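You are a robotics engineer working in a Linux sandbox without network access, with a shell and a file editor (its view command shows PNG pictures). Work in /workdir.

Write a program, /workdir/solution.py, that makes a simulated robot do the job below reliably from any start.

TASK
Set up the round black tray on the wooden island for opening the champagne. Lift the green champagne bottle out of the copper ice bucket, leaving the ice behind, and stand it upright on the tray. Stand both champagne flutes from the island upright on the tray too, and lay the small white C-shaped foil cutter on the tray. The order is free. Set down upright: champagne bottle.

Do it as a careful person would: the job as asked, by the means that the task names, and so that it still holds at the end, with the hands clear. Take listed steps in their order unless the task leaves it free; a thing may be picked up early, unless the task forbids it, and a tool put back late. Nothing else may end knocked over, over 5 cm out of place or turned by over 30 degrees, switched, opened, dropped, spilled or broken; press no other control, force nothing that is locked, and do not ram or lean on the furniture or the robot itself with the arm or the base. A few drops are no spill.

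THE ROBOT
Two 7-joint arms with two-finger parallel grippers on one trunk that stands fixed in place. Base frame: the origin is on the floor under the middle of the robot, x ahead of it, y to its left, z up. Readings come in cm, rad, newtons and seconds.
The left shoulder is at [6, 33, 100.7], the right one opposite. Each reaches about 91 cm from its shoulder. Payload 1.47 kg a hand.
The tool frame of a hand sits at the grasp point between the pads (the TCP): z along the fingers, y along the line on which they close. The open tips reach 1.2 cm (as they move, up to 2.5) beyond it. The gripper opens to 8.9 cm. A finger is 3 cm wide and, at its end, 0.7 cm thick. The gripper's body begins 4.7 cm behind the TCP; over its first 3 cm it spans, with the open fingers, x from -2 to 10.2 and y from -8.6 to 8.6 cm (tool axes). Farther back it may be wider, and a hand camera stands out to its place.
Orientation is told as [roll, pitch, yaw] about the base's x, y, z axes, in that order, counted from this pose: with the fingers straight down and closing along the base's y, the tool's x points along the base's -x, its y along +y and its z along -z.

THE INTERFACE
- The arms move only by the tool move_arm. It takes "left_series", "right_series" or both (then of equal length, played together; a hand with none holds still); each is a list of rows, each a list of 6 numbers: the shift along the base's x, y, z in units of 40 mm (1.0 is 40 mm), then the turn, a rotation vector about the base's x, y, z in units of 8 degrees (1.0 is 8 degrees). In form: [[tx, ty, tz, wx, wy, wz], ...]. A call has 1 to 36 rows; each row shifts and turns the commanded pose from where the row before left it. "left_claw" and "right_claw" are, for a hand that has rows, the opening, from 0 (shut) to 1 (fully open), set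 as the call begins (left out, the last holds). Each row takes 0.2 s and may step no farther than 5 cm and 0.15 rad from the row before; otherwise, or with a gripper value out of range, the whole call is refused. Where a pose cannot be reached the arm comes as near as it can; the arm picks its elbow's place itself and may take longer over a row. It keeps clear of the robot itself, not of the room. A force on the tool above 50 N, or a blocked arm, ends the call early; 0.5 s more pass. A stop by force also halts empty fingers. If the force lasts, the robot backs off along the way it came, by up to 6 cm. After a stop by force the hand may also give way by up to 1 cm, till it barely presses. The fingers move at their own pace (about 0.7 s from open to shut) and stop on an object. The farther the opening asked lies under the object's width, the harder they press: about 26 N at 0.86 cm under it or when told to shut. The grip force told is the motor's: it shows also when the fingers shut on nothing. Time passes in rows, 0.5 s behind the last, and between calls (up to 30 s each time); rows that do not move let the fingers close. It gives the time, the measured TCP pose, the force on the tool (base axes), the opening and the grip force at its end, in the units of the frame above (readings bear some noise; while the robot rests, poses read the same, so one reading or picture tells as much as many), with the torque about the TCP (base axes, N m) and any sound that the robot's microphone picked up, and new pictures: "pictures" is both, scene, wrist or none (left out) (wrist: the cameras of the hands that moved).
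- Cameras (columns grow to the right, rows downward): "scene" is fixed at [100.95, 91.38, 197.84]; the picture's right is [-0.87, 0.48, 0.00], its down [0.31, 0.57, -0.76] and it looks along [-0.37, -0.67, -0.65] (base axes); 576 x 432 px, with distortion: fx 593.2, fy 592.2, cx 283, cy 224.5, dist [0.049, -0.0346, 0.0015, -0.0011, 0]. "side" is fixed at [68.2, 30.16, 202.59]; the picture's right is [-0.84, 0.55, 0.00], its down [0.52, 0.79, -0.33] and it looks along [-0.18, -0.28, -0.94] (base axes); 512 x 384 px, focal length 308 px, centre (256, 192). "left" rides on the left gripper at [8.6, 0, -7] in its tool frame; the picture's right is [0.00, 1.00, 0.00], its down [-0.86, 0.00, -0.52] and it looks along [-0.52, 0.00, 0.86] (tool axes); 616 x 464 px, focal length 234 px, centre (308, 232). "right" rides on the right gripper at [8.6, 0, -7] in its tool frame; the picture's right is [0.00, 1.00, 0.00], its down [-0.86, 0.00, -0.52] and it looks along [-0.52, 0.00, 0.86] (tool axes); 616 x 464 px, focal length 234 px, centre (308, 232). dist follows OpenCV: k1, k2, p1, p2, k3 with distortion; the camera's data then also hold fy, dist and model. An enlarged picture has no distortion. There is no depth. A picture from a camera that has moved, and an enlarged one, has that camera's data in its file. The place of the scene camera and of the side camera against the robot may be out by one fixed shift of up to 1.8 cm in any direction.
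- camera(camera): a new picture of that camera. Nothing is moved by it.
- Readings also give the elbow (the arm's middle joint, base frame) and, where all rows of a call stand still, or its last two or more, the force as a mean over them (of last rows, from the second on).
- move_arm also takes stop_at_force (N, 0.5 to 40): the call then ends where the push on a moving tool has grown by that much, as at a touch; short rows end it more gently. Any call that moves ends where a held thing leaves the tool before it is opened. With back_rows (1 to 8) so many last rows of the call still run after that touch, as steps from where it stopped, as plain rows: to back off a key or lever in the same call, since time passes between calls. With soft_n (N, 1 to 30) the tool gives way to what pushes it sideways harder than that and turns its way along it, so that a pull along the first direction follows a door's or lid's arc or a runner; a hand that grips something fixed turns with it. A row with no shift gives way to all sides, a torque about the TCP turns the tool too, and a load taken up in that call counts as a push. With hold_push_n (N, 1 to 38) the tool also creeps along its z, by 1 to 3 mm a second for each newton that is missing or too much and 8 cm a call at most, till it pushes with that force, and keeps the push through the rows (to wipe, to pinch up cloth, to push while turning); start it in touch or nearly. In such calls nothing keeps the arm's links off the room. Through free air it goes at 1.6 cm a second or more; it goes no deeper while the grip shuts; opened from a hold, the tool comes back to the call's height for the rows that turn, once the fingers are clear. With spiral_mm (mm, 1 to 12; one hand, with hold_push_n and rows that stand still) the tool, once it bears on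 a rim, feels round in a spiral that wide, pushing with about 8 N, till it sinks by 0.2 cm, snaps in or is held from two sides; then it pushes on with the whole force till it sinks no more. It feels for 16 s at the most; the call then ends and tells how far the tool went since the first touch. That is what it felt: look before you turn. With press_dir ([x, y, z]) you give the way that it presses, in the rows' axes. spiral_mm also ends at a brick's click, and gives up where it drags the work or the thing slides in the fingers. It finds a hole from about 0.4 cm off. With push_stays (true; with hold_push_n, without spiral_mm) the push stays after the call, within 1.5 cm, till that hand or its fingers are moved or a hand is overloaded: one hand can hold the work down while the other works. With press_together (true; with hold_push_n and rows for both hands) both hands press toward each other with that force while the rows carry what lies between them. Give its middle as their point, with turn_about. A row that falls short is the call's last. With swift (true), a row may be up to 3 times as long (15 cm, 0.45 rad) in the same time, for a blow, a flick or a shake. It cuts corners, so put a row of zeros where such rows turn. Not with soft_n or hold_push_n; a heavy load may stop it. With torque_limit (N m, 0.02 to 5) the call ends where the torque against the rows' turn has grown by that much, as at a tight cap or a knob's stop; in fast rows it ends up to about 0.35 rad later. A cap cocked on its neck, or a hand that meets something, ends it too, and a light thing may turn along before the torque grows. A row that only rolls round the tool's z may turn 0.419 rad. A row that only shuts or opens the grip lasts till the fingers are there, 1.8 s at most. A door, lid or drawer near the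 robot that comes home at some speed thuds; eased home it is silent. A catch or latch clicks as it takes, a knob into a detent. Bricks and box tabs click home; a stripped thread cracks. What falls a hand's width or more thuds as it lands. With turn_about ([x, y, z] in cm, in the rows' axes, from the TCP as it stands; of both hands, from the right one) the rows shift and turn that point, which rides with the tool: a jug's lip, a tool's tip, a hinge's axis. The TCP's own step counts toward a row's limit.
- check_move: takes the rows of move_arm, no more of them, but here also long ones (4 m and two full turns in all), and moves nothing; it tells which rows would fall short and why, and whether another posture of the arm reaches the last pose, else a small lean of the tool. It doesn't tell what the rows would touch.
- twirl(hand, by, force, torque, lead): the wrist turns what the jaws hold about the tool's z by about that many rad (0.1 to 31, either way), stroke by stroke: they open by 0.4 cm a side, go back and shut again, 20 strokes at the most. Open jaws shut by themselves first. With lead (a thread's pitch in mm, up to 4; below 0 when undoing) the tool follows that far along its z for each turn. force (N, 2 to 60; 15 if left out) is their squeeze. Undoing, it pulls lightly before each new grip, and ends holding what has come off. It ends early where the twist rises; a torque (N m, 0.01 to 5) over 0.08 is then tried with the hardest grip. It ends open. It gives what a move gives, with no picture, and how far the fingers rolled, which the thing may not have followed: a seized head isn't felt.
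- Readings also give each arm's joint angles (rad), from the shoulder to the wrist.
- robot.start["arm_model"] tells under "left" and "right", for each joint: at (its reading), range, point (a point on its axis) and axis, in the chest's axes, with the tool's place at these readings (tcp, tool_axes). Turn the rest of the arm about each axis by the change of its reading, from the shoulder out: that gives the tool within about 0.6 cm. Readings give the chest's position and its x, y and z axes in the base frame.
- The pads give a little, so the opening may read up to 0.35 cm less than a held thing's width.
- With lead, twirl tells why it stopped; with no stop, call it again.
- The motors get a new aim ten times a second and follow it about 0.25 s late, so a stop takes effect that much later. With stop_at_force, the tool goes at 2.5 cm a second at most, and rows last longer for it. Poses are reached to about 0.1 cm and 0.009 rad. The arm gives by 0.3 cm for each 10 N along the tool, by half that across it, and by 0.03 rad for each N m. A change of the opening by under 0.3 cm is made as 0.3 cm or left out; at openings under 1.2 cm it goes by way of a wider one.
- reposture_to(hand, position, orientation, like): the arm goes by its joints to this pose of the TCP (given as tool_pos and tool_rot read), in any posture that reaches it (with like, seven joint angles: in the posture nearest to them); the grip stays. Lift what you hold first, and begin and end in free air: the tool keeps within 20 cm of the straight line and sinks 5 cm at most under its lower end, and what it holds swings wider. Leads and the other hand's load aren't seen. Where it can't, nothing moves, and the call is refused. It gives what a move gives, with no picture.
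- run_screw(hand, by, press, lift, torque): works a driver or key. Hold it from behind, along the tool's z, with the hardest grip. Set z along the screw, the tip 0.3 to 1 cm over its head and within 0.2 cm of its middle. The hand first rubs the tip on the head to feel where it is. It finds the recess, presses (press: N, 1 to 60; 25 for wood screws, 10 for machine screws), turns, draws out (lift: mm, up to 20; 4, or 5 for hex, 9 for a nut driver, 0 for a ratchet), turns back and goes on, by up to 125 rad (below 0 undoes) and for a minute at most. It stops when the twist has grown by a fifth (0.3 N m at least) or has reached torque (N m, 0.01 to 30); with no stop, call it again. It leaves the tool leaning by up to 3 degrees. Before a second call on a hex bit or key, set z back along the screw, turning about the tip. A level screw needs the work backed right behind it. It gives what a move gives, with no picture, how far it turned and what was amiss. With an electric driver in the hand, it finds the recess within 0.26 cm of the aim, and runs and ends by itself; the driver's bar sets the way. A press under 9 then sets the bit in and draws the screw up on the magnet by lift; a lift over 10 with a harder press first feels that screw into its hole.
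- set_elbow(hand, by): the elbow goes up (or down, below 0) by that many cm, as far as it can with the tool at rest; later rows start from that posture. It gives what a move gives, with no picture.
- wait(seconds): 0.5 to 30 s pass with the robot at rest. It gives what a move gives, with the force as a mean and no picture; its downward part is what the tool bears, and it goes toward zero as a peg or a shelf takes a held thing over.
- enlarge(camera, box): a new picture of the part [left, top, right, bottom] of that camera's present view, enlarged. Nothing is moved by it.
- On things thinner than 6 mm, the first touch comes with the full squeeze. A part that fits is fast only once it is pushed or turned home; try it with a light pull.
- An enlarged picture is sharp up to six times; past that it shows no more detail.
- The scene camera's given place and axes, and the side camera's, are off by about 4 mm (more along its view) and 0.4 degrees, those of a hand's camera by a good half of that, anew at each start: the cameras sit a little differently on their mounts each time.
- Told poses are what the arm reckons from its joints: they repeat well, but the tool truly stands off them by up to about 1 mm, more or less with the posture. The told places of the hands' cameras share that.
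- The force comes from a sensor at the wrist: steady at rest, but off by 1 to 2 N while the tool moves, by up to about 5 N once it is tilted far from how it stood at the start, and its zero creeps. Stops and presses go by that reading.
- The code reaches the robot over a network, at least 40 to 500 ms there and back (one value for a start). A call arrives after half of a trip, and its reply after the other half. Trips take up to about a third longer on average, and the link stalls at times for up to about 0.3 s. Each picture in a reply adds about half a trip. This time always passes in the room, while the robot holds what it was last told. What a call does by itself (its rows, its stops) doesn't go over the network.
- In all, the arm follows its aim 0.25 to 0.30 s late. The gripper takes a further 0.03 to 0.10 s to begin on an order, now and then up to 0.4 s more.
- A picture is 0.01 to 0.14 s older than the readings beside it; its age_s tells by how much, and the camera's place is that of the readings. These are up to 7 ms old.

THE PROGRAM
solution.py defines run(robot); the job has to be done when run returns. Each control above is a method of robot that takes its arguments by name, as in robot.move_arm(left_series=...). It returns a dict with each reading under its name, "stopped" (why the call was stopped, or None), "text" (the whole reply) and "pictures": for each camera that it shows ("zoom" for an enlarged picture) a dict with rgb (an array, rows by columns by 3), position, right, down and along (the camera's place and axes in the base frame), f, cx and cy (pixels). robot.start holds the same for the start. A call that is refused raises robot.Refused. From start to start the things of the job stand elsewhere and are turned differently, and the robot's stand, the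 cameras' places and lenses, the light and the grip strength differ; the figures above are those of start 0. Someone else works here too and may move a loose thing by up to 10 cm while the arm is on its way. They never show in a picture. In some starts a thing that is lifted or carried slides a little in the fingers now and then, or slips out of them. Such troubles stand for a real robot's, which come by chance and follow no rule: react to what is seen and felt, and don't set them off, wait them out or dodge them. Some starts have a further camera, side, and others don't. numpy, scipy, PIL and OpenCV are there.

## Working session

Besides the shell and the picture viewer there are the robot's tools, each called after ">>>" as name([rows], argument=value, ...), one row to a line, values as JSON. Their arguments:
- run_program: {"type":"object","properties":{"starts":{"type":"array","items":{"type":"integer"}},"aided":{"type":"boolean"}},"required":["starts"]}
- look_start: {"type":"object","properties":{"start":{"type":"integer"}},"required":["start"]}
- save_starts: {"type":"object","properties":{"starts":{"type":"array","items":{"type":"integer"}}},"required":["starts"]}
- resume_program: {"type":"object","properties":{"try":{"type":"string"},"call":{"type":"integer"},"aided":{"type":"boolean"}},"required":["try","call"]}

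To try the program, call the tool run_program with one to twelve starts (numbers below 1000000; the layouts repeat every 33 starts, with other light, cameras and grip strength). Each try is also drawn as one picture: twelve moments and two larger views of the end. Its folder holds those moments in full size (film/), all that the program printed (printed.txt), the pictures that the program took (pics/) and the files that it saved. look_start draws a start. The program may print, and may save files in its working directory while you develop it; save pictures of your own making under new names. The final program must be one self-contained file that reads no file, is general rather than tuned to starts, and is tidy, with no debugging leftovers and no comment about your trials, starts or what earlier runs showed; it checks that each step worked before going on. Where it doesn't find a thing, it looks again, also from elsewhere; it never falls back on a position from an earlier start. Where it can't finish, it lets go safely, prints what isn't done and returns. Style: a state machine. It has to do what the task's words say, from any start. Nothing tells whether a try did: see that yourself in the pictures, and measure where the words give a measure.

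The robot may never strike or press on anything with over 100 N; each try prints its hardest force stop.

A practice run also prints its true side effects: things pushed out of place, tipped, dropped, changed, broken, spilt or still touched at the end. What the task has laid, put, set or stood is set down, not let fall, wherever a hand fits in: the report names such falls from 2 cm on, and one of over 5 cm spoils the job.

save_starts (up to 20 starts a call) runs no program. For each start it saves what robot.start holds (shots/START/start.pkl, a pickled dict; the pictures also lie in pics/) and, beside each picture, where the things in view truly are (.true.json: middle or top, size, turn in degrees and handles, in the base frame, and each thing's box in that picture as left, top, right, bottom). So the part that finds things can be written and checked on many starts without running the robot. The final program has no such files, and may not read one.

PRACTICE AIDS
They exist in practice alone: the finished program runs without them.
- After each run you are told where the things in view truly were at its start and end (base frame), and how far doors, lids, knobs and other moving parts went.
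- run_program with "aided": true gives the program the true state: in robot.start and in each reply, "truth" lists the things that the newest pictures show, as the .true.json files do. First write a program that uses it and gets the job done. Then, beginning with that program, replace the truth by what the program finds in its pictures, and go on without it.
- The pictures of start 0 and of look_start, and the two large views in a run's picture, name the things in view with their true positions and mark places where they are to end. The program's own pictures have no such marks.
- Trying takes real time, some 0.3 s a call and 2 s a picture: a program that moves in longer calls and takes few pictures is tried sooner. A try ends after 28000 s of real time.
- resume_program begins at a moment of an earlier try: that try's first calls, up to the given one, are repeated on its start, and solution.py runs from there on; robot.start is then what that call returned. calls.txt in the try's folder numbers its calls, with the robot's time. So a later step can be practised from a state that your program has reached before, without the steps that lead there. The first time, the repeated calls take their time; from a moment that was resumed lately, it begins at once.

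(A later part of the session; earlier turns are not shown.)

```bash
cd /workdir; cat dev/core.py | sed -n 1,520p
```

```text
"""Sets up the tray for opening the champagne.

The right hand moves the bottle, the left hand the flutes and the foil cutter.
All things are found by matching their shapes in the hand cameras' pictures.

Units are cm, rad and N, in the base frame.
  place: (x, y, z, yaw) of a thing's foot
  pose:  (x, y, z, azimuth, pitch) of a hand; the fingers close along a level line
  grip:  (ahead, left, up, turn, pitch) of a hand against the thing that it takes
"""
from collections import namedtuple
from contextlib import suppress
from dataclasses import dataclass

import cv2
import numpy as np
from scipy.spatial.transform import Rotation

QUARTER = np.pi / 2


# ---------------------------------------------------------------- geometry

def unit(vectors):
    return vectors / np.maximum(np.linalg.norm(vectors, axis=-1, keepdims=True), 1e-9)


def direction(angle):
    return np.stack([np.cos(angle), np.sin(angle)], -1)


def wrapped(angle):
    return (angle + np.pi) % (2 * np.pi) - np.pi


def excess(a, b):
    return np.maximum(a - b, 0)


def apart(a, b):
    """Level distance between places or poses."""
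    return np.linalg.norm(a[..., :2] - b[..., :2], axis=-1)


def columns(*values):
    return np.stack(np.broadcast_arrays(*values), -1).astype(float)


def shifted(pose, ahead=0.0, up=0.0):
    x, y, z, azimuth, pitch = np.moveaxis(pose, -1, 0)
    return columns(x + ahead * np.cos(azimuth), y + ahead * np.sin(azimuth), z + up, azimuth, pitch)


def tool_axes(pose):
    azimuth, pitch = pose[..., 3], pose[..., 4]
    z = columns(np.cos(azimuth) * np.cos(pitch), np.sin(azimuth) * np.cos(pitch), -np.sin(pitch))
    y = columns(np.sin(azimuth), -np.cos(azimuth), 0)
    return np.stack([np.cross(y, z), y, z], -1)


def hand_pose(place, grip):
    azimuth = place[..., 3] + grip[..., 3]
    at = place[..., :2] + grip[..., :1] * direction(azimuth) + grip[..., 1:2] * direction(azimuth + QUARTER)
    return columns(at[..., 0], at[..., 1], place[..., 2] + grip[..., 2], azimuth, grip[..., 4])


def held_place(pose, grip):
    at = pose[:2] - grip[0] * direction(pose[3]) - grip[1] * direction(pose[3] + QUARTER)
    return np.r_[at, pose[2] - grip[2], pose[3] - grip[3]]


def progress(path):
    """The way done at each pose of a path; 0.04 rad count as much as 1 cm."""
    moves = np.diff(path, axis=0)
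    lengths = np.maximum(np.linalg.norm(moves[:, :3], axis=1), np.linalg.norm(moves[:, 3:], axis=1) / 0.04)
    return np.r_[0, np.cumsum(lengths + 1e-6)]


def resampled(path, shares):
    done = progress(path)
    return np.stack([np.interp(shares * done[-1], done, column) for column in path.T], -1)


def legs(path, length):
    count = int(np.ceil(progress(path)[-1] / length))
    return resampled(path, np.linspace(0, 1, 4 * count + 1)[1:]).reshape(count, 4, -1)


def clearance(centres, radii, posts):
    """Least distance between spheres and upright cylinders (x, y, radius, top)."""
    posts = np.reshape(posts, (-1, 4))
    aside = apart(centres[..., None, :], posts) - posts[:, 2]
    above = centres[..., None, 2] - posts[:, 3]
    distance = np.hypot(np.maximum(aside, 0), np.maximum(above, 0)) + np.minimum(np.maximum(aside, above), 0)
    return (distance - radii[:, None]).min(axis=(-1, -2), initial=50.0)


# ---------------------------------------------------------------- shapes
# A round thing is described by marks (height, radius, slope, angle, side, weight).
# The angle counts from the side that faces the camera; a mark without one lies on the silhouette.

def flank(profile, heights, weight=1.0):
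    def radius(height):
        return np.interp(height, *np.transpose(profile))
    return [(h, radius(h), (radius(h + 0.1) - radius(h - 0.1)) / 0.2, np.nan, side, weight)
            for h in heights for side in (1, -1)]


def ring(height, radius, degrees, weight=1.0):
    return [(height, radius, 0.0, np.radians(d), side, weight) for d in degrees for side in (1, -1)]


def c_pattern(wall):
    """Points (x, y, whiteness) of a C that opens toward x, from half of its wall (x, y, half width)."""
    points = np.mgrid[-4.23:4.3:0.47, -4.23:4.3:0.47].reshape(2, -1).T
    points = points[np.hypot(*points.T) < 4.2]
    x, y, width = [np.interp(np.linspace(0, len(wall) - 1, 40), range(len(wall)), c) for c in np.transpose(wall)]
    inside = (width - np.hypot(points[:, :1] - x, np.abs(points[:, 1:]) - y)).max(1)
    return np.float32(np.c_[points, np.clip(inside / 0.4 + 0.5, 0, 1)])


FLUTE_PROFILE = [(13.0, 0.4), (15.0, 3.1), (28.5, 2.65)]
FLUTE_MARKS = np.float32(
    flank(FLUTE_PROFILE, np.arange(16.5, 28, 1.4)) + flank(FLUTE_PROFILE, (13.7, 14.3), 0.7)
    + ring(28.5, 2.65, range(9, 180, 18)) + ring(15.8, 3.08, (15, 45, 75), 0.5)
    + ring(0.1, 3.7, range(15, 150, 30), 0.4))
BOTTLE_PROFILE = [(8, 4.4), (12, 4.25), (14, 4.05), (17, 3.33), (19, 2.55), (20, 2.25),
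                  (23, 1.69), (25, 1.5), (27, 1.5), (28.3, 1.9), (32, 1.62)]
BOTTLE_MARKS = np.float32(
    flank(BOTTLE_PROFILE, np.arange(17.5, 27)) + flank(BOTTLE_PROFILE, (9, 11, 13, 15, 30.3, 31.4), 0.7)
    + ring(17.15, 3.27, (12, 36, 60)) + ring(18.6, 2.68, (12, 36, 60))
    + ring(28.2, 1.85, (15, 45)) + ring(32.2, 1.5, (110, 138, 166)))
BOTTLE_GLASS = np.float32([mark for h in (9, 11, 13, 15) for mark in ring(h, 4.1, (15, 45))])
TRAY_MARKS = np.float32(ring(2.4, 17.2, range(65, 180, 10)))
CUTTER_RINGS = np.float32(ring(0.8, 2.35, range(11, 180, 22)) + ring(0.8, 3.9, range(11, 180, 22))
                          + ring(0.8, 0.6, (45, 135)))
CUTTER_PATTERN = c_pattern([(-2.68, 0, 0.58), (-2.26, 1.05, 0.58), (-1.52, 1.89, 0.52), (-0.52, 2.42, 0.47),
                            (0.47, 2.57, 0.42), (1.58, 2.36, 0.32), (2.2, 2.31, 0.21)])


# ---------------------------------------------------------------- seeing

def blurred(image, sigma):
    return cv2.GaussianBlur(image, (0, 0), sigma)


class View:
    """One picture of a hand camera. Its scores tell how well a thing fits at each of many places:
    about 0.5 where it is, about 0 where it is not or cannot be seen. Scores of views add up."""

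    def __init__(self, picture, tcp, axes, gap):
        self.position = np.float32(picture['position'])
        self.focal = picture['f']
        lens = np.array([[self.focal, 0, picture['cx']], [0, self.focal, picture['cy']], [0, 0, 1]])
        self.matrix = np.float32(lens @ [picture['right'], picture['down'], picture['along']])
        tone = blurred(np.log(np.float32(picture['rgb']) + 25), 0.7)
        red, green, blue = tone.transpose(2, 0, 1)
        self.layers = {'edges': self.edge_field(tone), 'free': self.beside_gripper(red.shape, tcp, axes, gap),
                       'wood': 2 * red - blue, 'white': blue.copy(),
                       'green': np.clip(10 * (green - np.maximum(red, blue)), 0, 1)}

    @staticmethod
    def edge_field(tone):
        """Edge directions as double angles; faint glass edges count nearly as much as strong ones."""
        gx, gy = cv2.Sobel(tone, -1, 1, 0, scale=0.125), cv2.Sobel(tone, -1, 0, 1, scale=0.125)
        field = blurred(np.dstack([(gx * gx - gy * gy).sum(2), (2 * gx * gy).sum(2)]), 0.8)
        strength = blurred((gx * gx + gy * gy).sum(2), 0.8)
        return field / (strength + 0.3 * blurred(strength, 4.0) + 2 * np.median(strength) + 1e-4)[..., None]

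    def beside_gripper(self, shape, tcp, axes, gap):
        half, tip = gap / 2, 2.6 - 1.3 * (gap / FULL_GAP) ** 2
        pad = [(x, half + y, tip - z) for x in (-1.6, 1.6) for y, z in ((0, 0), (0.8, 0), (0, 4.5), (1.7, 4.5))]
        link = [(x, half + y, tip - z) for x in (-1.9, 1.9) for y, z in ((0, 4), (1.7, 4.6), (3.5, 7.8), (-1.5, 7.8))]
        body = [(x, y, z) for x in (0.0, 3.6) for y in (0.0, 4.2) for z in (-4.7, -7.5)]
        free = np.zeros(shape, np.float32)
        free[1:-1, 1:-1] = 1
        for part in (pad, link, body):
            for side in (1, -1):
                pixels, _ = self.project(tcp + (np.array(part) * [1, side, 1]) @ axes.T)
                cv2.fillConvexPoly(free, cv2.convexHull(np.int32(pixels)), 0)
        return cv2.erode(free, np.ones((5, 5)))

    def project(self, points):
        rays = (np.float32(points) - self.position) @ self.matrix.T
        depth = np.maximum(rays[..., 2], 0.01)
        return np.clip(rays[..., :2] / depth[..., None], -9999, 9999), depth

    def sample(self, layer, pixels, blur=0):
        key = (layer, blur) if blur else layer
        if key not in self.layers:
            self.layers[key] = blurred(self.layers[layer], blur)
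        return cv2.remap(self.layers[key], np.ascontiguousarray(pixels), None, cv2.INTER_LINEAR)

    def trace(self, places, marks):
        """Where the marks appear, the way that their edges run there, and the weights of those in sight."""
        height, radius, slope, angle, side, weight = marks.T
        offset = self.position - places[:, :3]
        distance = np.maximum(np.hypot(offset[:, :1], offset[:, 1:2]), 1e-3)
        ex, ey = offset[:, :1] / distance, offset[:, 1:2] / distance
        grazing = (radius + slope * (offset[:, 2:] - height)) / distance
        on_ring = np.isfinite(angle)
        cos = np.where(on_ring, np.cos(np.nan_to_num(angle)), np.clip(grazing, -1, 1))
        sin = side * np.sqrt(1 - cos * cos)
        rx, ry = cos * ex - sin * ey, cos * ey + sin * ex
        pixels, depth = self.project(places[:, None, :3] + np.dstack([radius * rx, radius * ry, height + 0 * rx]))
        runs = np.dstack([np.where(on_ring, -ry, slope * rx), np.where(on_ring, rx, slope * ry), ~on_ring + 0 * rx])
        runs = runs @ self.matrix.T
        seen = np.where(depth < 12, (depth > 3) & (np.abs(pixels).max(-1) < 9999), self.sample('free', pixels))
        seen = seen * (on_ring | (np.abs(grazing) < 1))
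        return pixels, runs[..., :2] - pixels * runs[..., 2:], seen * (weight / weight.sum())

    def shows(self, place, marks):
        return self.trace(np.float32([place]), marks)[2].sum() > 0.5

    def outline(self, places, marks, step):
        pixels, runs, weights = self.trace(places, marks)
        distance = np.linalg.norm(places[:, :3].mean(0) + [0, 0, 20] - self.position)
        field = self.sample('edges', pixels, float(np.clip(round(0.8 * step * self.focal / distance) / 2, 0.5, 5)))
        u, v = runs.transpose(2, 0, 1)
        agreement = -(field[..., 0] * (u * u - v * v) + field[..., 1] * 2 * u * v) / (u * u + v * v + 1e-9)
        return ((agreement - 0.1) * weights).sum(1)

    def flute(self, places, step):
        return self.outline(places, FLUTE_MARKS, step)

    def green_glass(self, places, step):
        pixels, _, weights = self.trace(places, BOTTLE_GLASS)
        return (self.sample('green', pixels, 2) * weights).sum(1)

    def bottle(self, places, step):
        return self.outline(places, BOTTLE_MARKS, step) + 0.15 * self.green_glass(places, step)

    def tray(self, places, step):
        band = np.float32([0, max(0.7 * step, 0.35), 0, 0, 0, 0])
        inner, _, inner_weights = self.trace(places, TRAY_MARKS - band)
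        outer, _, outer_weights = self.trace(places, TRAY_MARKS + band)
        contrast = np.tanh((self.sample('wood', outer) - self.sample('wood', inner)) / 1.2)
        return (contrast * np.minimum(inner_weights, outer_weights)).sum(1)

    def white_ring(self, places, step):
        pixels, _, weights = self.trace(places, CUTTER_RINGS)
        white, radius = self.sample('white', pixels), CUTTER_RINGS[:, 1]
        ground = np.maximum(white[:, radius > 3].mean(1), white[:, radius < 1].mean(1))
        wall = white[:, (radius > 1) & (radius < 3)]
        return np.tanh(2 * (wall - ground[:, None])).mean(1) * weights.sum(1) ** 4

    def cutter(self, places, step):
        x, y, pattern = CUTTER_PATTERN.T
        cos, sin = np.cos(places[:, 3:]), np.sin(places[:, 3:])
        pixels, _ = self.project(places[:, None, :3] + np.dstack([cos * x - sin * y, sin * x + cos * y, 0.9 + 0 * x * sin]))
        seen = self.sample('free', pixels) + 1e-6

        def mean(values):
            return (seen * values).sum(1, keepdims=True) / seen.sum(1, keepdims=True)
        white = self.sample('white', pixels, 0.8)
        white, pattern = white - mean(white), pattern - mean(pattern)
        likeness = mean(white * pattern) / np.sqrt((mean(white ** 2) + 0.01) * (mean(pattern ** 2) + 0.005))
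        return (likeness[:, 0] - 0.3) * np.minimum(1.4 * seen.mean(1), 1)


Find = namedtuple('Find', 'place score')
FAINT, CLEAR, CERTAIN = 0.18, 0.3, 0.5
FAMILIAR = 0.25     # what is added to the score of a thing that is where it was before


def scan(views, score, centre, reach, step):
    """Scores a grid of places about the centre."""
    steps = step * np.array([1, 1, 1, 0.4])
    counts = np.round(reach / steps)
    ticks = [middle + size * np.arange(-count, count + 1) for middle, size, count in zip(centre, steps, counts)]
    places = np.float32(np.stack(np.meshgrid(*ticks), -1).reshape(-1, 4))
    chunks = np.array_split(places, len(places) // 4000 + 1)
    return places, sum(np.concatenate([score(view, chunk, step) for chunk in chunks]) for view in views)


def refine(views, score, centre, reach, step):
    """The best place within reach of the centre."""
    while True:
        places, scores = scan(views, score, centre, np.array(reach), step)
        centre = places[scores.argmax()].astype(float)
        if step < 0.08:
            return Find(centre, float(scores.max()))
        reach, step = np.minimum(reach, 1.3 * step * np.array([1, 1, 1, 0.4])), step / 2.4


def seek(views, kind, centre, reach, tries):
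    """Separate places within reach where a thing of this kind may be, the best first."""
    places, scores = scan(views, kind.cue, centre, np.r_[reach, 0], kind.step)
    leeway = np.minimum(kind.leeway, (99, 99, reach[2], 99))
    finds = []
    for _ in range(tries):
        seed = places[scores.argmax()]
        scores[apart(places, seed) < kind.foot] = -99
        finds.append(refine(views, kind.score, seed, leeway, min(kind.leeway[0] / 2, 0.6)))
    finds.sort(key=lambda find: -find.score)
    return [find for i, find in enumerate(finds) if all(apart(find.place, f.place) > kind.foot for f in finds[:i])]


# ---------------------------------------------------------------- things

@dataclass(frozen=True, eq=False)
class Kind:
    name: str
    foot: float             # radius of what it stands on
    marks: np.ndarray       # what has to be in sight to judge it
    cue: object             # score that finds it roughly, on a grid of this step
    step: float
    score: object           # score that finds it exactly, this near to the cue
    leeway: tuple
    posts: tuple = ()       # upright cylinders (radius, height) that enclose it
    opening: float = 0.0    # gap to go round it with
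    squeeze: float = 0.0    # gap asked for to hold it
    gaps: tuple = ()        # range of the gap while it is held
    hover: float = 4.0      # height at which it is carried
    touch: float = 0.0      # force that tells that it stands
    slack: float = 1.6      # how much sooner than expected that touch may come
    spots: tuple = ()       # wished spots on the tray, (away, left) as the left shoulder sees them


FULL_GAP = 8.9
TRAY = Kind('tray', 17.5, TRAY_MARKS, View.tray, 2.0, View.tray, (2, 2, 2, 0))
BOTTLE = Kind('bottle', 4.4, BOTTLE_MARKS, View.green_glass, 2.0, View.bottle, (4, 4, 6, 0),
              posts=((4.5, 15.0), (3.2, 19.0), (2.3, 32.4)), opening=FULL_GAP, squeeze=0.0, gaps=(2.4, 3.9),
              touch=8.0, slack=3.5, spots=((2.5, -9.5),))
FLUTE = Kind('flute', 3.7, FLUTE_MARKS, View.flute, 0.55, View.flute, (0.6, 0.6, 0.6, 0),
             posts=((3.2, 28.6), (3.7, 1.0)), opening=FULL_GAP, squeeze=4.4, gaps=(5.0, 6.3),
             hover=5.0, touch=3.0, spots=((8.5, 4.0), (-2.5, 9.7)))
CUTTER = Kind('foil cutter', 3.2, CUTTER_RINGS, View.white_ring, 0.6, View.cutter, (1.2, 1.2, 0, np.pi),
              opening=3.2, squeeze=0.0, gaps=(0.7, 1.8), touch=3.0, spots=((-9.7, -2.7),))

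TRAY_FLOOR, TRAY_INSIDE, TRAY_SPOTS = 0.4, 16.4, 10.3
BUCKET_RADIUS, BUCKET_HEIGHT = 12.5, 22.5
# The foil hood cannot bear the bottle. The neck is taken well below it, and so deep in the jaws
# that the fingers wedge it against the palm, which holds much more than the pads alone.
NECK_HEIGHT, NECK_DEPTH, PALM_DEPTH = 23.8, 3.05, 2.7
BOWL_HEIGHT, BOWL_DEPTH, FINGERTIP = 25.0, -0.5, 2.5
MOVED, MOST_MOVED, MOST_SLIDE = 1.5, 12.0, 1.3
MOST_TRIES, MOST_TROUBLES, MOST_STEPS = 9, 8, 400


class Thing:
    def __init__(self, kind):
        self.kind, self.place, self.tries = kind, None, 0
        self.seen = self.put_back = False

    def fit(self, views, rise):
        """The best fit close to where the thing is believed to be."""
        return refine(views, self.kind.score, self.place, (MOVED, MOVED, rise, 0.3 * (self.kind is CUTTER)), 0.3)


def stand_off(kind, pose, share=1.0):
    """The pose from which the open hand goes straight in to a grip, or a share of the way out to it."""
    if kind is FLUTE:
        level = np.clip((0.6 - pose[..., 4]) / 0.4, 0, 1)
        back, up = 4.0 + 4.0 * level, 7.5 - 3.0 * level
    else:
        back, up = (10.5, 4.0) if kind is BOTTLE else (0.0, 12.0)
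    return shifted(pose, -back * share, up * share)


# ---------------------------------------------------------------- arms

DOWNWARD = np.diag([-1, 1, -1])
PLAIN_POSTURE = [0.0, -0.9, 0.0, 2.0, 0.0, 1.1, 0.0]

# Poses high above all things, for the left and the right hand: (bearing, distance from the shoulder, z, pitch).
NEAR_LOOKOUT = ((-0.1, 27, 131, QUARTER), (0.1, 27, 131, QUARTER))
WIDE_LOOKOUT = ((0.08, 39, 136, 0.8), (-0.5, 30, 138, 0.7))
TRAY_LOOKOUT = ((-0.2, 31, 138, 0.6), (0.1, 32, 138, 0.6))
SPARE_LOOKOUTS = (((-0.5, 38, 136, 1.0), (-0.15, 40, 139, 0.8)), ((0.3, 30, 136, 1.0), (-0.75, 26, 138, 0.8)))


class Stuck(Exception):
    """A move did not end where it should."""


def load_lost(reason):
    return 'left the tool' in str(reason)


class Link:
    """The robot and its newest readings."""

    def __init__(self, robot):
        self.robot, self.now = robot, robot.start

    def play(self, series, **options):
        """Plays rows for one or both hands; tells why they were stopped, if so."""
        count = max(map(len, series.values()))
        padded = {hand: np.vstack([rows, np.zeros((count - len(rows), 6))]) for hand, rows in series.items()}
        for first in range(0, count, 36):
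            part = {f'{hand}_series': rows[first:first + 36].tolist() for hand, rows in padded.items()}
            self.now = self.robot.move_arm(**part, **options)
            if self.now['stopped']:
                break
        return self.now['stopped']


class Sweep:
    """How an arm will go through waypoints: it turns its joints as little as it can.
    Many paths are tried at once; the arrays run over legs, steps and paths."""

    def __init__(self, arm, *waypoints):
        self.arm = arm
        path = np.stack(np.broadcast_arrays(arm.pose(), *waypoints)).reshape(len(waypoints) + 1, -1, 5)
        self.poses = np.linspace(path[:-1], path[1:], 11, axis=1)[:, 1:]
        joints, postures = np.tile(arm.read('joint angles'), (path.shape[1], 1)), []
        points, hinges, tool = arm.skeleton(joints)
        for poses in np.concatenate(self.poses):
            for _ in range(2):
                miss = np.c_[(poses[:, :3] - points[:, -1]) / 50, np.cross(tool, tool_axes(poses), axis=1).sum(2) / 2]
                rates = np.dstack([np.cross(hinges, points[:, -1:] - points[:, :-1]) / 50, hinges])
                gram = rates.transpose(0, 2, 1) @ rates + 2e-4 * np.eye(6)
                turns = rates @ np.linalg.solve(gram, miss[..., None])
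                turns = turns[..., 0] / np.maximum(np.abs(turns).max(1) / 0.4, 1)
                joints = np.clip(joints + turns, *arm.limits)
                points, hinges, tool = arm.skeleton(joints)
            postures.append((joints, points, hinges, np.sqrt(np.linalg.eigvalsh(gram)[:, 0])))
        self.joints, self.points, self.hinges, self.agility = [
            np.reshape(part, self.poses.shape[:3] + part[0].shape[1:]) for part in zip(*postures)]

    def travel(self):
        return np.linalg.norm(np.diff(np.concatenate(self.joints), axis=0), axis=-1).sum(0)

    def strain(self, part):
        """Cost of each path, in a part of its legs, for postures that are hard to reach or to steer."""
        shoulder, elbow, wrist, tcp = [self.points[..., i, :] for i in (0, 3, 5, 7)]
        span = np.linalg.norm(wrist - shoulder, axis=-1)
        play = np.minimum(self.joints - self.arm.limits[0], self.arm.limits[1] - self.joints)
        swing = np.abs(elbow[..., 1]) - np.abs(shoulder[..., 1]) - excess(elbow[..., 0], shoulder[..., 0])
        short = 20 * excess(np.linalg.norm(tcp - self.poses[..., :3], axis=-1), 0.5)
        stretched, folded = 0.1 * excess(span, 59) ** 2, 0.03 * excess(27, span) ** 2
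        wound = (4 * excess(np.abs(self.joints[..., [2, 4]]), 0.7) ** 2).sum(-1) + (50 * excess(0.3, play) ** 2).sum(-1)
        singular = 8000 * excess(0.07, self.agility) ** 2
        out_behind = 1.5 * excess(swing, 1) ** 2        # where the cameras have not looked
        return (short + stretched + folded + wound + singular + out_behind)[part].max(1).mean(0)

    def body(self, gap):
        """Spheres that enclose the hand and the forearm."""
        pairs = [(gap / 2 + 0.3, 0.5, 1.7), (gap / 2 + 1.3, -3.0, 2.0), (gap / 2 + 2.7, -6.2, 1.8),
                 (2.5, -7.7, 3.2), (1.5, -12.0, 4.3)]
        hand = np.array([(0, side * y, z, radius) for y, z, radius in pairs for side in (-1, 1)]
                        + [(-4.5, 0, -10.8, 3.0), (8.4, 0, -7.5, 2.8)]
                        + [(0, 0, -17.0, 4.5), (0, 0, -21.5, 4.5), (0, 0, -26.0, 4.8)])
        centres = self.poses[..., None, :3] + np.einsum('...ij,kj->...ki', tool_axes(self.poses), hand[:, :3])
        elbow, wrist = self.points[..., 3, :], self.points[..., 5, :]
        forearm = [wrist + k * (elbow - wrist) + aside * self.hinges[..., 3 if k > 0.5 else 5, :]
                   for k in (0, 0.2, 0.45, 0.7, 1) for aside in (-4, 4)]
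        return np.concatenate([centres, np.stack(forearm, -2)], -2), np.r_[hand[:, 3], np.full(len(forearm), 5.0)]


class Arm:
    def __init__(self, link, hand):
        self.link, self.hand = link, hand
        model = link.now['arm_model'][hand]
        points = np.vstack([model['point'], model['tcp']]) + link.now['chest position']
        self.shoulder, self.bones = points[0], np.diff(points, axis=0)
        self.hinges, self.tool = unit(np.array(model['axis'])), np.transpose(model['tool_axes'])
        self.zero, self.limits = np.array(model['at']), np.transpose(model['range'])
        self.heading = self.bearing(points[-1]) - self.zero[6] * self.hinges[6] @ self.tool[:, 2]

    def read(self, name):
        return np.array(self.link.now[f'{self.hand}_{name}'], float)

    def gap(self):
        return float(self.read('finger_gap'))

    def support(self):
        """Upward force on the tool."""
        return self.read('ft_force')[2]

    def axes(self):
        return Rotation.from_euler('xyz', self.read('tool_rot')).as_matrix() @ DOWNWARD

    def bearing(self, point):
        return np.arctan2(point[..., 1] - self.shoulder[1], point[..., 0] - self.shoulder[0])

    def pose(self):
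        x, y, z = self.axes().T
        azimuth = self.heading + wrapped(np.arctan2(y[0], -y[1]) - self.heading)
        return np.r_[self.read('tool_pos'), azimuth, np.arctan2(-z[2], x[2])]

    def lookout(self, lookouts):
        bearing, distance, z, pitch = lookouts[self.hand == 'right']
        return np.r_[self.shoulder[:2] + distance * direction(bearing), z, bearing, pitch]

    def view(self):
        picture = self.link.robot.camera(camera=self.hand)['pictures'][self.hand]
        return View(picture, self.read('tool_pos'), self.axes(), self.gap())

    def skeleton(self, joints):
        """For many postures: the joints' places with the TCP last, the joints' axes and the tool's axes."""
        turn, points, hinges = np.eye(3), [np.tile(self.shoulder, (len(joints), 1))], []
        for hinge, bone, angles in zip(self.hinges, self.bones, (joints - self.zero).T):
            turn = turn @ Rotation.from_rotvec(np.outer(angles, hinge)).as_matrix()
            hinges.append(turn @ hinge)
            points.append(points[-1] + turn @ bone)
        return np.stack(points, 1), np.stack(hinges, 1), turn @ self.tool

    def rows(self, waypoints, step):
        """Rows through the waypoints, about a step long, with a soft start and end."""
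        path = np.vstack([self.pose(), *waypoints])
        askew = Rotation.from_matrix(self.axes() @ tool_axes(path[0]).T).as_rotvec()
        count = int(np.ceil((progress(path)[-1] + np.linalg.norm(askew) / 0.04) / step)) + 2
        pace = np.minimum(np.minimum(np.arange(1, count + 1), np.arange(count, 0, -1)), 3)
        shares = np.r_[0, np.cumsum(pace)] / pace.sum()
        poses = resampled(path, shares)
        axes = Rotation.from_rotvec(np.outer(1 - shares, askew)).as_matrix() @ tool_axes(poses)
        turns = Rotation.from_matrix(axes[1:] @ axes[:-1].transpose(0, 2, 1)).as_rotvec()
        self.heading = poses[:, 3].mean()
        return np.c_[np.diff(poses[:, :3], axis=0) / 4, np.degrees(turns) / 8]

    def confirm(self, goal):
        if progress(np.array([self.pose(), goal]))[-1] > 2.0:
            raise Stuck(self.link.now['stopped'] or f'the {self.hand} hand fell short')

    def move(self, *waypoints, step=2.0):
        self.link.play({self.hand: self.rows(waypoints, step)})
        self.confirm(waypoints[-1])
```

```bash
cd /workdir; cat dev/core.py | sed -n 520,1000p
```

```text
    def feel(self, up, force):
        """Moves up or down until something is touched; tells whether it was."""
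        stopped = self.link.play({self.hand: self.rows([shifted(self.pose(), up=up)], 0.3)}, stop_at_force=force)
        if load_lost(stopped):
            raise Stuck(stopped)
        return bool(stopped)

    def wound(self, angle):
        return np.abs(self.read('joint angles')[[2, 4]]).max() > angle

    def unwind(self, pose):
        """Takes up the plain posture at this pose or a little above it, if the arm finds a way there."""
        orientation = Rotation.from_matrix(tool_axes(pose) @ DOWNWARD).as_euler('xyz').tolist()
        for goal in shifted(pose, up=np.arange(4)):
            with suppress(self.link.robot.Refused):
                self.link.now = self.link.robot.reposture_to(
                    hand=self.hand, position=goal[:3].tolist(), orientation=orientation, like=PLAIN_POSTURE)
                self.confirm(goal)
                break

    def set_gap(self, gap):
        self.link.play({self.hand: np.zeros((3, 6))}, **{f'{self.hand}_claw': float(np.clip(gap / FULL_GAP, 0, 1))})
        return self.gap()


# ---------------------------------------------------------------- the job

class Job:
    """The state machine. Each state does one step, checks it and returns the next state."""

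    def __init__(self, robot):
        self.link = Link(robot)
        self.arms = self.left, self.right = Arm(self.link, 'left'), Arm(self.link, 'right')
        self.tray = Thing(TRAY)
        self.things = [Thing(BOTTLE), Thing(FLUTE), Thing(FLUTE), Thing(CUTTER)]
        self.bucket = None
        self.arm, self.thing, self.grip = self.right, None, None
        self.holding, self.trail = False, []
        self.first_height = self.first_gap = self.unloaded = self.carry_z = 0.0
        self.inspected, self.troubles = False, 0

    # What is known about the things

    def known(self, but=None):
        return [thing for thing in self.things if thing.place is not None and thing is not but]

    def standing(self):
        return self.known(self.thing if self.holding else None)

    def table(self):
        return self.tray.place[2]

    def on_tray(self, thing):
        return thing.place is not None and apart(thing.place, self.tray.place) < TRAY_INSIDE - thing.kind.foot

    def due(self, thing):
        """A thing that was only put back on the tray is moved on to its spot while others still need the room."""
        in_the_way = (thing.put_back and apart(thing.place, self.wished_spot(thing)) > 4
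                      and not all(map(self.on_tray, self.things)))
        return thing.seen and thing.tries < MOST_TRIES and (in_the_way or not self.on_tray(thing))

    def ground(self, place):
        return self.table() + TRAY_FLOOR * (apart(place, self.tray.place) < TRAY_INSIDE)

    def in_bucket(self, thing):
        return thing.kind is BOTTLE and thing.place[2] > self.table() + 4

    def carry_level(self, thing):
        return self.table() + thing.kind.hover + (BUCKET_HEIGHT if self.in_bucket(thing) else 0)

    def note(self, thing, place):
        if thing is self.tray and thing.place is not None:
            for rider in filter(self.on_tray, self.standing()):
                rider.place[:2] += place[:2] - thing.place[:2]
        thing.place, thing.seen = place, True
        if self.in_bucket(thing):
            self.bucket = place.copy()

    def identify(self, views):
        """Searches the whole work space; tells whether everything was found."""
        for thing in self.things:
            thing.seen = False
        best = seek(views, TRAY, (62, -4, 87, 0), (40, 46, 15), 2)[0]
        if best.score < CERTAIN:
            return False
        self.note(self.tray, best.place)
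        for kind, rise in ((BOTTLE, 6), (FLUTE, 0), (CUTTER, 0)):
            finds = seek(views, kind, (62, -5, self.table() + rise, 0), (44, 65, rise), 5)
            fits = [thing.fit(views, 0.5) for thing in self.known() if thing.kind is kind]
            finds += [Find(fit.place, fit.score + FAMILIAR) for fit in fits]
            for place, score in sorted(finds, key=lambda find: -find.score):
                missing = [thing for thing in self.things if thing.kind is kind and not thing.seen]
                free = all(apart(place, thing.place) > 5 for thing in self.things if thing.seen)
                if missing and free and score > CERTAIN:
                    self.note(min(missing, key=lambda t: 30 if t.place is None else apart(t.place, place)), place)
        return all(thing.seen for thing in self.things)

    def track(self, view):
        """Follows the things that are no longer where they were; tells whether there were any."""
        changed = False
        for thing in [self.tray] + self.standing():
            kind = thing.kind
            if not view.shows(thing.place, kind.marks):
                continue
            here = thing.fit([view], 0.5)
            if here.score > CLEAR:
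                continue
            others = [other.place for other in self.known(thing) if kind is not TRAY]
            for find in seek([view], kind, thing.place, (MOST_MOVED, MOST_MOVED, 0), 3):
                if find.score > max(CLEAR, 2 * here.score) and all(apart(find.place, other) > 5 for other in others):
                    self.note(thing, find.place)
                    changed = True
                    break
        return changed

    def measure(self, views):
        """Fits the chosen thing closely; tells whether the newest view shows it there."""
        kind = self.thing.kind
        place = self.thing.fit(views, 1.2).place
        if refine(views[-1:], kind.score, place, (0.3, 0.3, 0, 0), 0.15).score < FAINT:
            return False
        self.note(self.thing, place)
        return True

    def measure_held_flute(self, view):
        """Updates how far below the fingers the flute's foot hangs; tells whether it hangs upright."""
        pose = self.arm.pose()
        find = refine([view], View.flute, held_place(pose, self.grip) - (0, 0, 1.8, 0), (1.2, 1.2, 3.0, 0), 0.25)
        if find.score > FAINT:
            self.grip[2] = pose[2] - find.place[2]
        return find.score > FAINT

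    def gripped(self):
        low, high = self.thing.kind.gaps
        return low < self.arm.gap() < high

    def bears_bottle(self):
        return self.gripped() and self.arm.support() < self.unloaded - 6

    def neck_slid(self):
        """The neck tapers, so the gap narrows when the bottle slides down."""
        return self.thing.kind is BOTTLE and self.arm.gap() < self.first_gap - 0.17

    def hangs_well(self, view):
        """Tells whether the lifted thing is still in the hand about as it was taken."""
        well = self.bears_bottle() if self.thing.kind is BOTTLE else self.gripped()
        if self.thing.kind is FLUTE:
            well = well and self.measure_held_flute(view) and self.grip[2] < self.first_height + MOST_SLIDE
        self.thing.place = held_place(self.arm.pose(), self.grip)
        return well

    # Planning

    def nearness(self, sweep, part, gap, things, loaded=False):
        """Cost of each path, in a part of its legs, for coming near to the things with the arm or its load."""
        centres, radii = sweep.body(gap)
        if loaded and self.thing.kind.posts:
            drops = np.arange(0, self.grip[2] - 3, 3.5)
            load = shifted(sweep.poses[..., None, :], -self.grip[0], -drops)
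            centres = np.concatenate([centres, load[..., :3]], -2)
            radii = np.r_[radii, np.full(len(drops), self.thing.kind.foot)]
        posts = [(*thing.place[:2], radius, thing.place[2] + height)
                 for thing in things for radius, height in thing.kind.posts]
        if self.bucket is not None:
            posts.append((*self.bucket[:2], BUCKET_RADIUS, self.table() + BUCKET_HEIGHT))
        room = clearance(centres[part], radii, posts)
        cost = 0.4 * excess(5, room) ** 2 + 60 * excess(1, room)
        return cost.max((0, 1)) + cost.mean((0, 1))

    def route(self, goal, *beyond):
        """A path of the working hand to the goal, bent through two points to keep clear of the things
        and to arrive in a posture that is good for the work at the poses beyond."""
        start, random = self.arm.pose(), np.random.default_rng(0)
        best = np.linspace(start, goal, 4)
        spread = (10, 10, 0, 0.3, 0) if self.holding else (10, 10, 8, 0.3, 0.2)
        for scale in (1.0, 1.0, 0.6, 0.4, 0.25):
            paths = np.tile(best[:, None], (1, 100, 1))
            paths[1:3, 1:] += scale * random.normal(size=(2, 99, 5)) * spread
            paths[..., 2] = np.maximum(paths[..., 2], min(start[2], goal[2]))
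            paths[..., 4] = np.clip(paths[..., 4], min(start[4], goal[4]), max(start[4], goal[4], 1.0))
            sweep = Sweep(self.arm, *paths[1:], *beyond)
            near = self.nearness(sweep, np.s_[:3], self.arm.gap(), self.standing(), self.holding)
            length = np.linalg.norm(np.diff(paths, axis=0) * (1, 1, 1, 15, 15), axis=2).sum(0)
            cost = near + sweep.strain(np.s_[:]) + 0.6 * sweep.travel() + 0.03 * length
            if beyond:
                cost += self.nearness(sweep, np.s_[3:], self.thing.kind.opening, self.known(self.thing))
            best = paths[:, cost.argmin()]
        return best

    def wished_spot(self, thing):
        """The first of the thing's spots on the tray that no other thing has taken."""
        away = unit(self.tray.place[:2] - self.left.shoulder[:2])
        spots = self.tray.place[:2] + np.array(thing.kind.spots) @ [away, (-away[1], away[0])]
        return next((spot for spot in spots if all(apart(spot, other.place) > 8 for other in self.known(thing))),
                    spots[-1])

    def plan_grip(self, arm, thing):
        """The best grip on a thing, and its cost, which is higher while other things bar the way to the tray."""
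        kind, straight = thing.kind, arm.bearing(thing.place) - thing.place[3]
        if kind is CUTTER:
            twists = wrapped(np.array([0, 0, np.pi, np.pi]) - straight)
            grips = columns((0.6, 0.6, -0.6, -0.6), (2.2, -2.2, 2.2, -2.2), FINGERTIP, straight + twists, QUARTER)
            to_tray = apart(hand_pose(thing.place, grips), self.tray.place)
            cost = 0.3 * twists ** 2 + 0.5 * np.maximum(6 - np.abs(to_tray - TRAY.foot), 0) ** 2
        else:
            pitches = (0.0,) if kind is BOTTLE else (0.6, 0.9, 0.75, 0.45, 0.35, 0.25, 0.15, 0.05)
            twists, pitch = [values.ravel() for values in np.meshgrid(np.arange(-8, 9) * 0.15, pitches)]
            depth, height = (NECK_DEPTH, NECK_HEIGHT) if kind is BOTTLE else (BOWL_DEPTH, BOWL_HEIGHT)
            grips = columns(depth * np.cos(pitch), 0, height - depth * np.sin(pitch), straight + twists, pitch)
            cost = 3 * twists ** 2 + 4 * (pitch - pitches[0]) ** 2
        poses, spot = hand_pose(thing.place, grips), self.wished_spot(thing)
        lifted = shifted(poses, up=self.carry_level(thing) - thing.place[2])
        over_spot = shifted(columns(*spot, lifted[:, 2], arm.bearing(spot), lifted[:, 4]), grips[:, 0])
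        sweep = Sweep(arm, stand_off(kind, poses), poses, lifted, over_spot,
                      shifted(over_spot, up=self.table() - self.carry_level(thing)))
        cost = cost + sweep.strain([1, 2, 4]) + self.nearness(sweep, [1, 2], kind.opening, self.known(thing))
        waiting = [other for other in self.known(thing) if not self.on_tray(other)]
        barred = np.minimum(self.nearness(sweep, [3, 4], kind.opening, waiting), 15)
        return grips[cost.argmin()], (cost + barred)[cost.argmin()]

    def crowding(self, places):
        """How far the held thing, standing at these places, would reach into the room of the others."""
        return sum(np.maximum(self.thing.kind.foot + other.kind.foot + 1.5 - apart(places, other.place), 0)
                   for other in self.known(self.thing))

    def plan_spot(self):
        """The hand's pose that stands the held thing on a free spot of the tray."""
        kind = self.thing.kind
        wished = self.wished_spot(self.thing)
        offsets = np.mgrid[-10:11:2, -10:11:2].reshape(2, -1).T
        spots = np.vstack([wished, self.tray.place[:2] + offsets[np.hypot(*offsets.T) < TRAY_SPOTS]])[:, None]
        twists = np.arange(-6, 7) * (0.4 if kind is CUTTER else 0.15)
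        yaws = self.arm.bearing(spots) + twists - self.grip[3]
        poses = hand_pose(columns(spots[..., 0], spots[..., 1], self.table() + TRAY_FLOOR, yaws), self.grip)
        cost = (0.8 * apart(spots, wished) + 30 * self.crowding(spots) + (0.3 if kind is CUTTER else 3) * twists ** 2).ravel()
        likely = np.argsort(cost)[:400]
        poses = poses.reshape(-1, 5)[likely]
        sweep = Sweep(self.arm, shifted(poses, up=self.carry_z - self.table()), poses, stand_off(kind, poses))
        near = self.nearness(sweep, [2], kind.opening, self.standing())
        return poses[np.argmin(cost[likely] + sweep.strain([1, 2]) + near)]

    def can_stand(self, place):
        return (abs(apart(place, self.tray.place) - TRAY.foot + 0.5) > self.thing.kind.foot + 1.5
                and not self.crowding(place)
                and (self.bucket is None or apart(place, self.bucket) > BUCKET_RADIUS + self.thing.kind.foot))

    # Moves that several states share

    def fly(self, paths):
        """Moves hands high above the things, where it does no harm if they fall short."""
        stopped = self.link.play({arm.hand: arm.rows(path, 3.2) for arm, path in paths.items()})
        if stopped:
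            raise Stuck(stopped)

    def park(self):
        """Takes the working hand to its lookout and unwinds the arm there."""
        goal = self.arm.lookout(TRAY_LOOKOUT)
        self.fly({self.arm: self.route(goal)[1:]})
        if self.arm.wound(0.5) and self.arm.pose()[2] > goal[2] - 3:
            self.arm.unwind(goal)

    def lower(self, floor):
        """Lowers the held thing toward a floor until it stands; tells whether it touched."""
        kind, height = self.thing.kind, self.arm.pose()[2] - self.grip[2] - floor
        if height > kind.hover + 1:
            self.arm.move(shifted(self.arm.pose(), up=kind.hover - height))
        return self.arm.feel(-min(height, kind.hover + 1) - 2.0, kind.touch)

    def take_weight_off(self):
        for _ in range(8):
            if self.arm.support() > self.unloaded - 1.0:
                break
            self.arm.move(shifted(self.arm.pose(), up=-0.2))

    # States

    def unfold(self):
        """Raises both hands above all things before they turn."""
        paths = {}
        for arm in self.arms:
            pose, goal = arm.pose(), arm.lookout(NEAR_LOOKOUT)
            risen = np.r_[0.9 * pose[:2] + 0.1 * arm.shoulder[:2], goal[2] - 0.5, pose[3:]]
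            paths[arm] = [risen, np.r_[goal[:3], pose[3:]]]
        self.fly(paths)
        return self.survey

    def survey(self):
        """Looks from lookout after lookout until everything is found."""
        if self.thing:
            self.park()
        views = []
        for number, lookouts in enumerate((NEAR_LOOKOUT, WIDE_LOOKOUT, TRAY_LOOKOUT) + SPARE_LOOKOUTS):
            self.fly({arm: [arm.lookout(lookouts)] for arm in self.arms})
            views += [arm.view() for arm in self.arms]
            if number >= 2 and self.identify(views):
                break
        self.fly({arm: [arm.lookout(TRAY_LOOKOUT)] for arm in self.arms})
        self.inspected = True
        return self.choose if self.tray.place is not None else self.finish

    def choose(self):
        """The bottle comes first, then whatever is easiest to get at."""
        waiting = list(filter(self.due, self.known()))
        if not waiting:
            return self.finish if self.inspected else self.survey
        arm = self.right if waiting[0].kind is BOTTLE else self.left
        if arm is not self.arm or arm.wound(1.4):
            self.park()
        self.arm = arm
        self.thing = waiting[0] if arm is self.right else min(waiting, key=lambda thing: (
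            self.plan_grip(arm, thing)[1] + 0.05 * apart(thing.place, arm.shoulder) * (thing.kind is FLUTE)))
        self.thing.tries += 1
        self.inspected = False
        return self.approach

    def approach(self):
        """Brings the open hand in front of the thing, with looks on the way."""
        self.grip, _ = self.plan_grip(self.arm, self.thing)
        if abs(self.arm.gap() - self.thing.kind.opening) > 0.3:
            self.arm.set_gap(self.thing.kind.opening)
        pose = hand_pose(self.thing.place, self.grip)
        lifted = shifted(pose, up=self.carry_level(self.thing) - self.thing.place[2])
        for leg in legs(self.route(stand_off(self.thing.kind, pose), pose, lifted), 16):
            self.arm.move(*leg, step=3.0)
            if self.track(self.arm.view()):
                return self.approach
        return self.close_in

    def close_in(self):
        """Goes round the thing in short steps, measuring it before each."""
        kind, start, views = self.thing.kind, self.arm.pose(), []
        for share in (0.7, 0.4, 0.0):
            views.append(self.arm.view())
            changed = self.track(views[-1])
            if changed or not self.measure(views):
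                self.arm.move(start)
                return self.choose if changed or len(views) > 1 else self.survey
            last = 0.25 if kind is CUTTER else 0.0
            self.arm.move(stand_off(kind, hand_pose(self.thing.place, self.grip), max(share, last)))
        return self.grasp

    def grasp(self):
        kind, arm = self.thing.kind, self.arm
        self.unloaded = arm.support()
        if kind is CUTTER:
            if not arm.feel(-6.0, 4.0):
                return self.release
            self.thing.place[2] = arm.pose()[2] - FINGERTIP
            arm.move(shifted(arm.pose(), up=0.25))
            self.grip[2] = FINGERTIP + 0.25
        arm.set_gap(kind.squeeze)
        taken = self.gripped()
        if taken and kind is FLUTE:
            taken = self.measure_held_flute(arm.view())
        if not taken:
            return self.release
        if kind is BOTTLE:
            self.grip[0] = PALM_DEPTH
        place = self.thing.place = held_place(arm.pose(), self.grip)
        if not self.in_bucket(self.thing):
            self.tray.place[2] += place[2] - self.ground(place)
        self.carry_z = self.carry_level(self.thing)
        self.holding, self.trail = True, [place]
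        self.first_height, self.first_gap = self.grip[2], arm.gap()
        return self.lift

    def lift(self):
        """Lifts the thing a little and then fully, checking the hold each time."""
        x, y, z, yaw = self.trail[0]
        for level, step in ((z + 2.0, 0.6), (self.carry_z, 1.5)):
            self.arm.move(hand_pose(np.array([x, y, level, yaw]), self.grip), step=step)
            if not self.hangs_well(self.arm.view()) or (self.neck_slid() and self.thing.tries < MOST_TRIES / 2):
                return self.put_back
        return self.carry

    def carry(self):
        """Carries the thing over its spot, checking the hold and the tray after each short leg."""
        watcher = self.left if self.arm is self.right else self.right
        self.track(watcher.view())
        pose = self.plan_spot()
        above = np.r_[pose[:2], self.arm.pose()[2], pose[3:]]
        for leg in legs(self.route(above, pose, stand_off(self.thing.kind, pose)), 9):
            leg[:, 2] = self.carry_z + self.grip[2]
            self.arm.move(*leg)
            view = self.arm.view()
            if not self.hangs_well(view):
                return self.put_back
            self.trail.append(self.thing.place)
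            if self.track(view):
                return self.carry
        return self.carry if self.track(watcher.view()) else self.set_down

    def set_down(self):
        floor = self.table() + TRAY_FLOOR
        touched = self.lower(floor)
        if not self.gripped():
            return self.release
        if not touched or self.arm.pose()[2] - self.grip[2] > floor + self.thing.kind.slack:
            self.thing.tries += 1
            self.arm.move(np.r_[self.arm.pose()[:2], self.carry_z + self.grip[2], self.arm.pose()[3:]])
            return self.carry if self.thing.tries < MOST_TRIES else self.put_back
        self.take_weight_off()
        self.thing.put_back = False
        return self.release

    def put_back(self):
        """Stands a badly held thing on the nearest clear ground of the way it came, to take it anew."""
        self.thing.put_back = True
        if not self.gripped():
            return self.release
        place = held_place(self.arm.pose(), self.grip)
        while apart(place, self.trail[0]) > 1 and not self.can_stand(place):
            place = self.trail.pop() if len(self.trail) > 1 else self.trail[0]
            self.arm.move(hand_pose(np.r_[place[:2], self.carry_z, place[3]], self.grip), step=1.5)
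        if self.lower(self.trail[0][2] if apart(place, self.trail[0]) <= 1 else self.ground(place)):
            self.take_weight_off()
        return self.release

    def release(self):
        """Opens the hand, draws it back and looks where the thing stands."""
        kind, arm = self.thing.kind, self.arm
        if self.holding:
            place = self.thing.place = held_place(arm.pose(), self.grip)
            place[2] = self.trail[0][2] if apart(place, self.trail[0]) < 3 else self.ground(place)
        self.holding = False
        arm.set_gap(kind.opening)
        arm.move(stand_off(kind, arm.pose()))
        view = arm.view()
        self.track(view)
        return self.choose if self.measure([view]) else self.survey

    def finish(self):
        """Leaves nothing in the hands and tells what is not done."""
        with suppress(Stuck, self.link.robot.Refused):
            if self.holding and self.arm.feel(-30.0, self.thing.kind.touch):
                self.arm.set_gap(self.thing.kind.opening)
                self.arm.move(stand_off(self.thing.kind, self.arm.pose()), step=1.0)
        undone = [thing.kind.name for thing in self.things if not (thing.seen and self.on_tray(thing))]
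        print('Not seen on the tray: ' + ', '.join(undone) if undone else 'The tray is set up.')

    def recover(self, state, trouble):
        """The state to go on with after a call was stopped or refused."""
        print(f'Trouble in {state.__name__}: {trouble}')
        if self.holding and self.thing.kind is BOTTLE and load_lost(trouble) and self.bears_bottle():
            return state
        self.troubles += 1
        if self.troubles > MOST_TROUBLES:
            return self.finish
        if self.holding:
            return self.put_back
        return self.survey if self.thing is None else self.choose


def run(robot):
    job = Job(robot)
    state = job.unfold
    for _ in range(MOST_STEPS):
        if state == job.finish:
            break
        try:
            state = state()
        except (Stuck, robot.Refused) as trouble:
            state = job.recover(state, trouble)
    job.finish()
```

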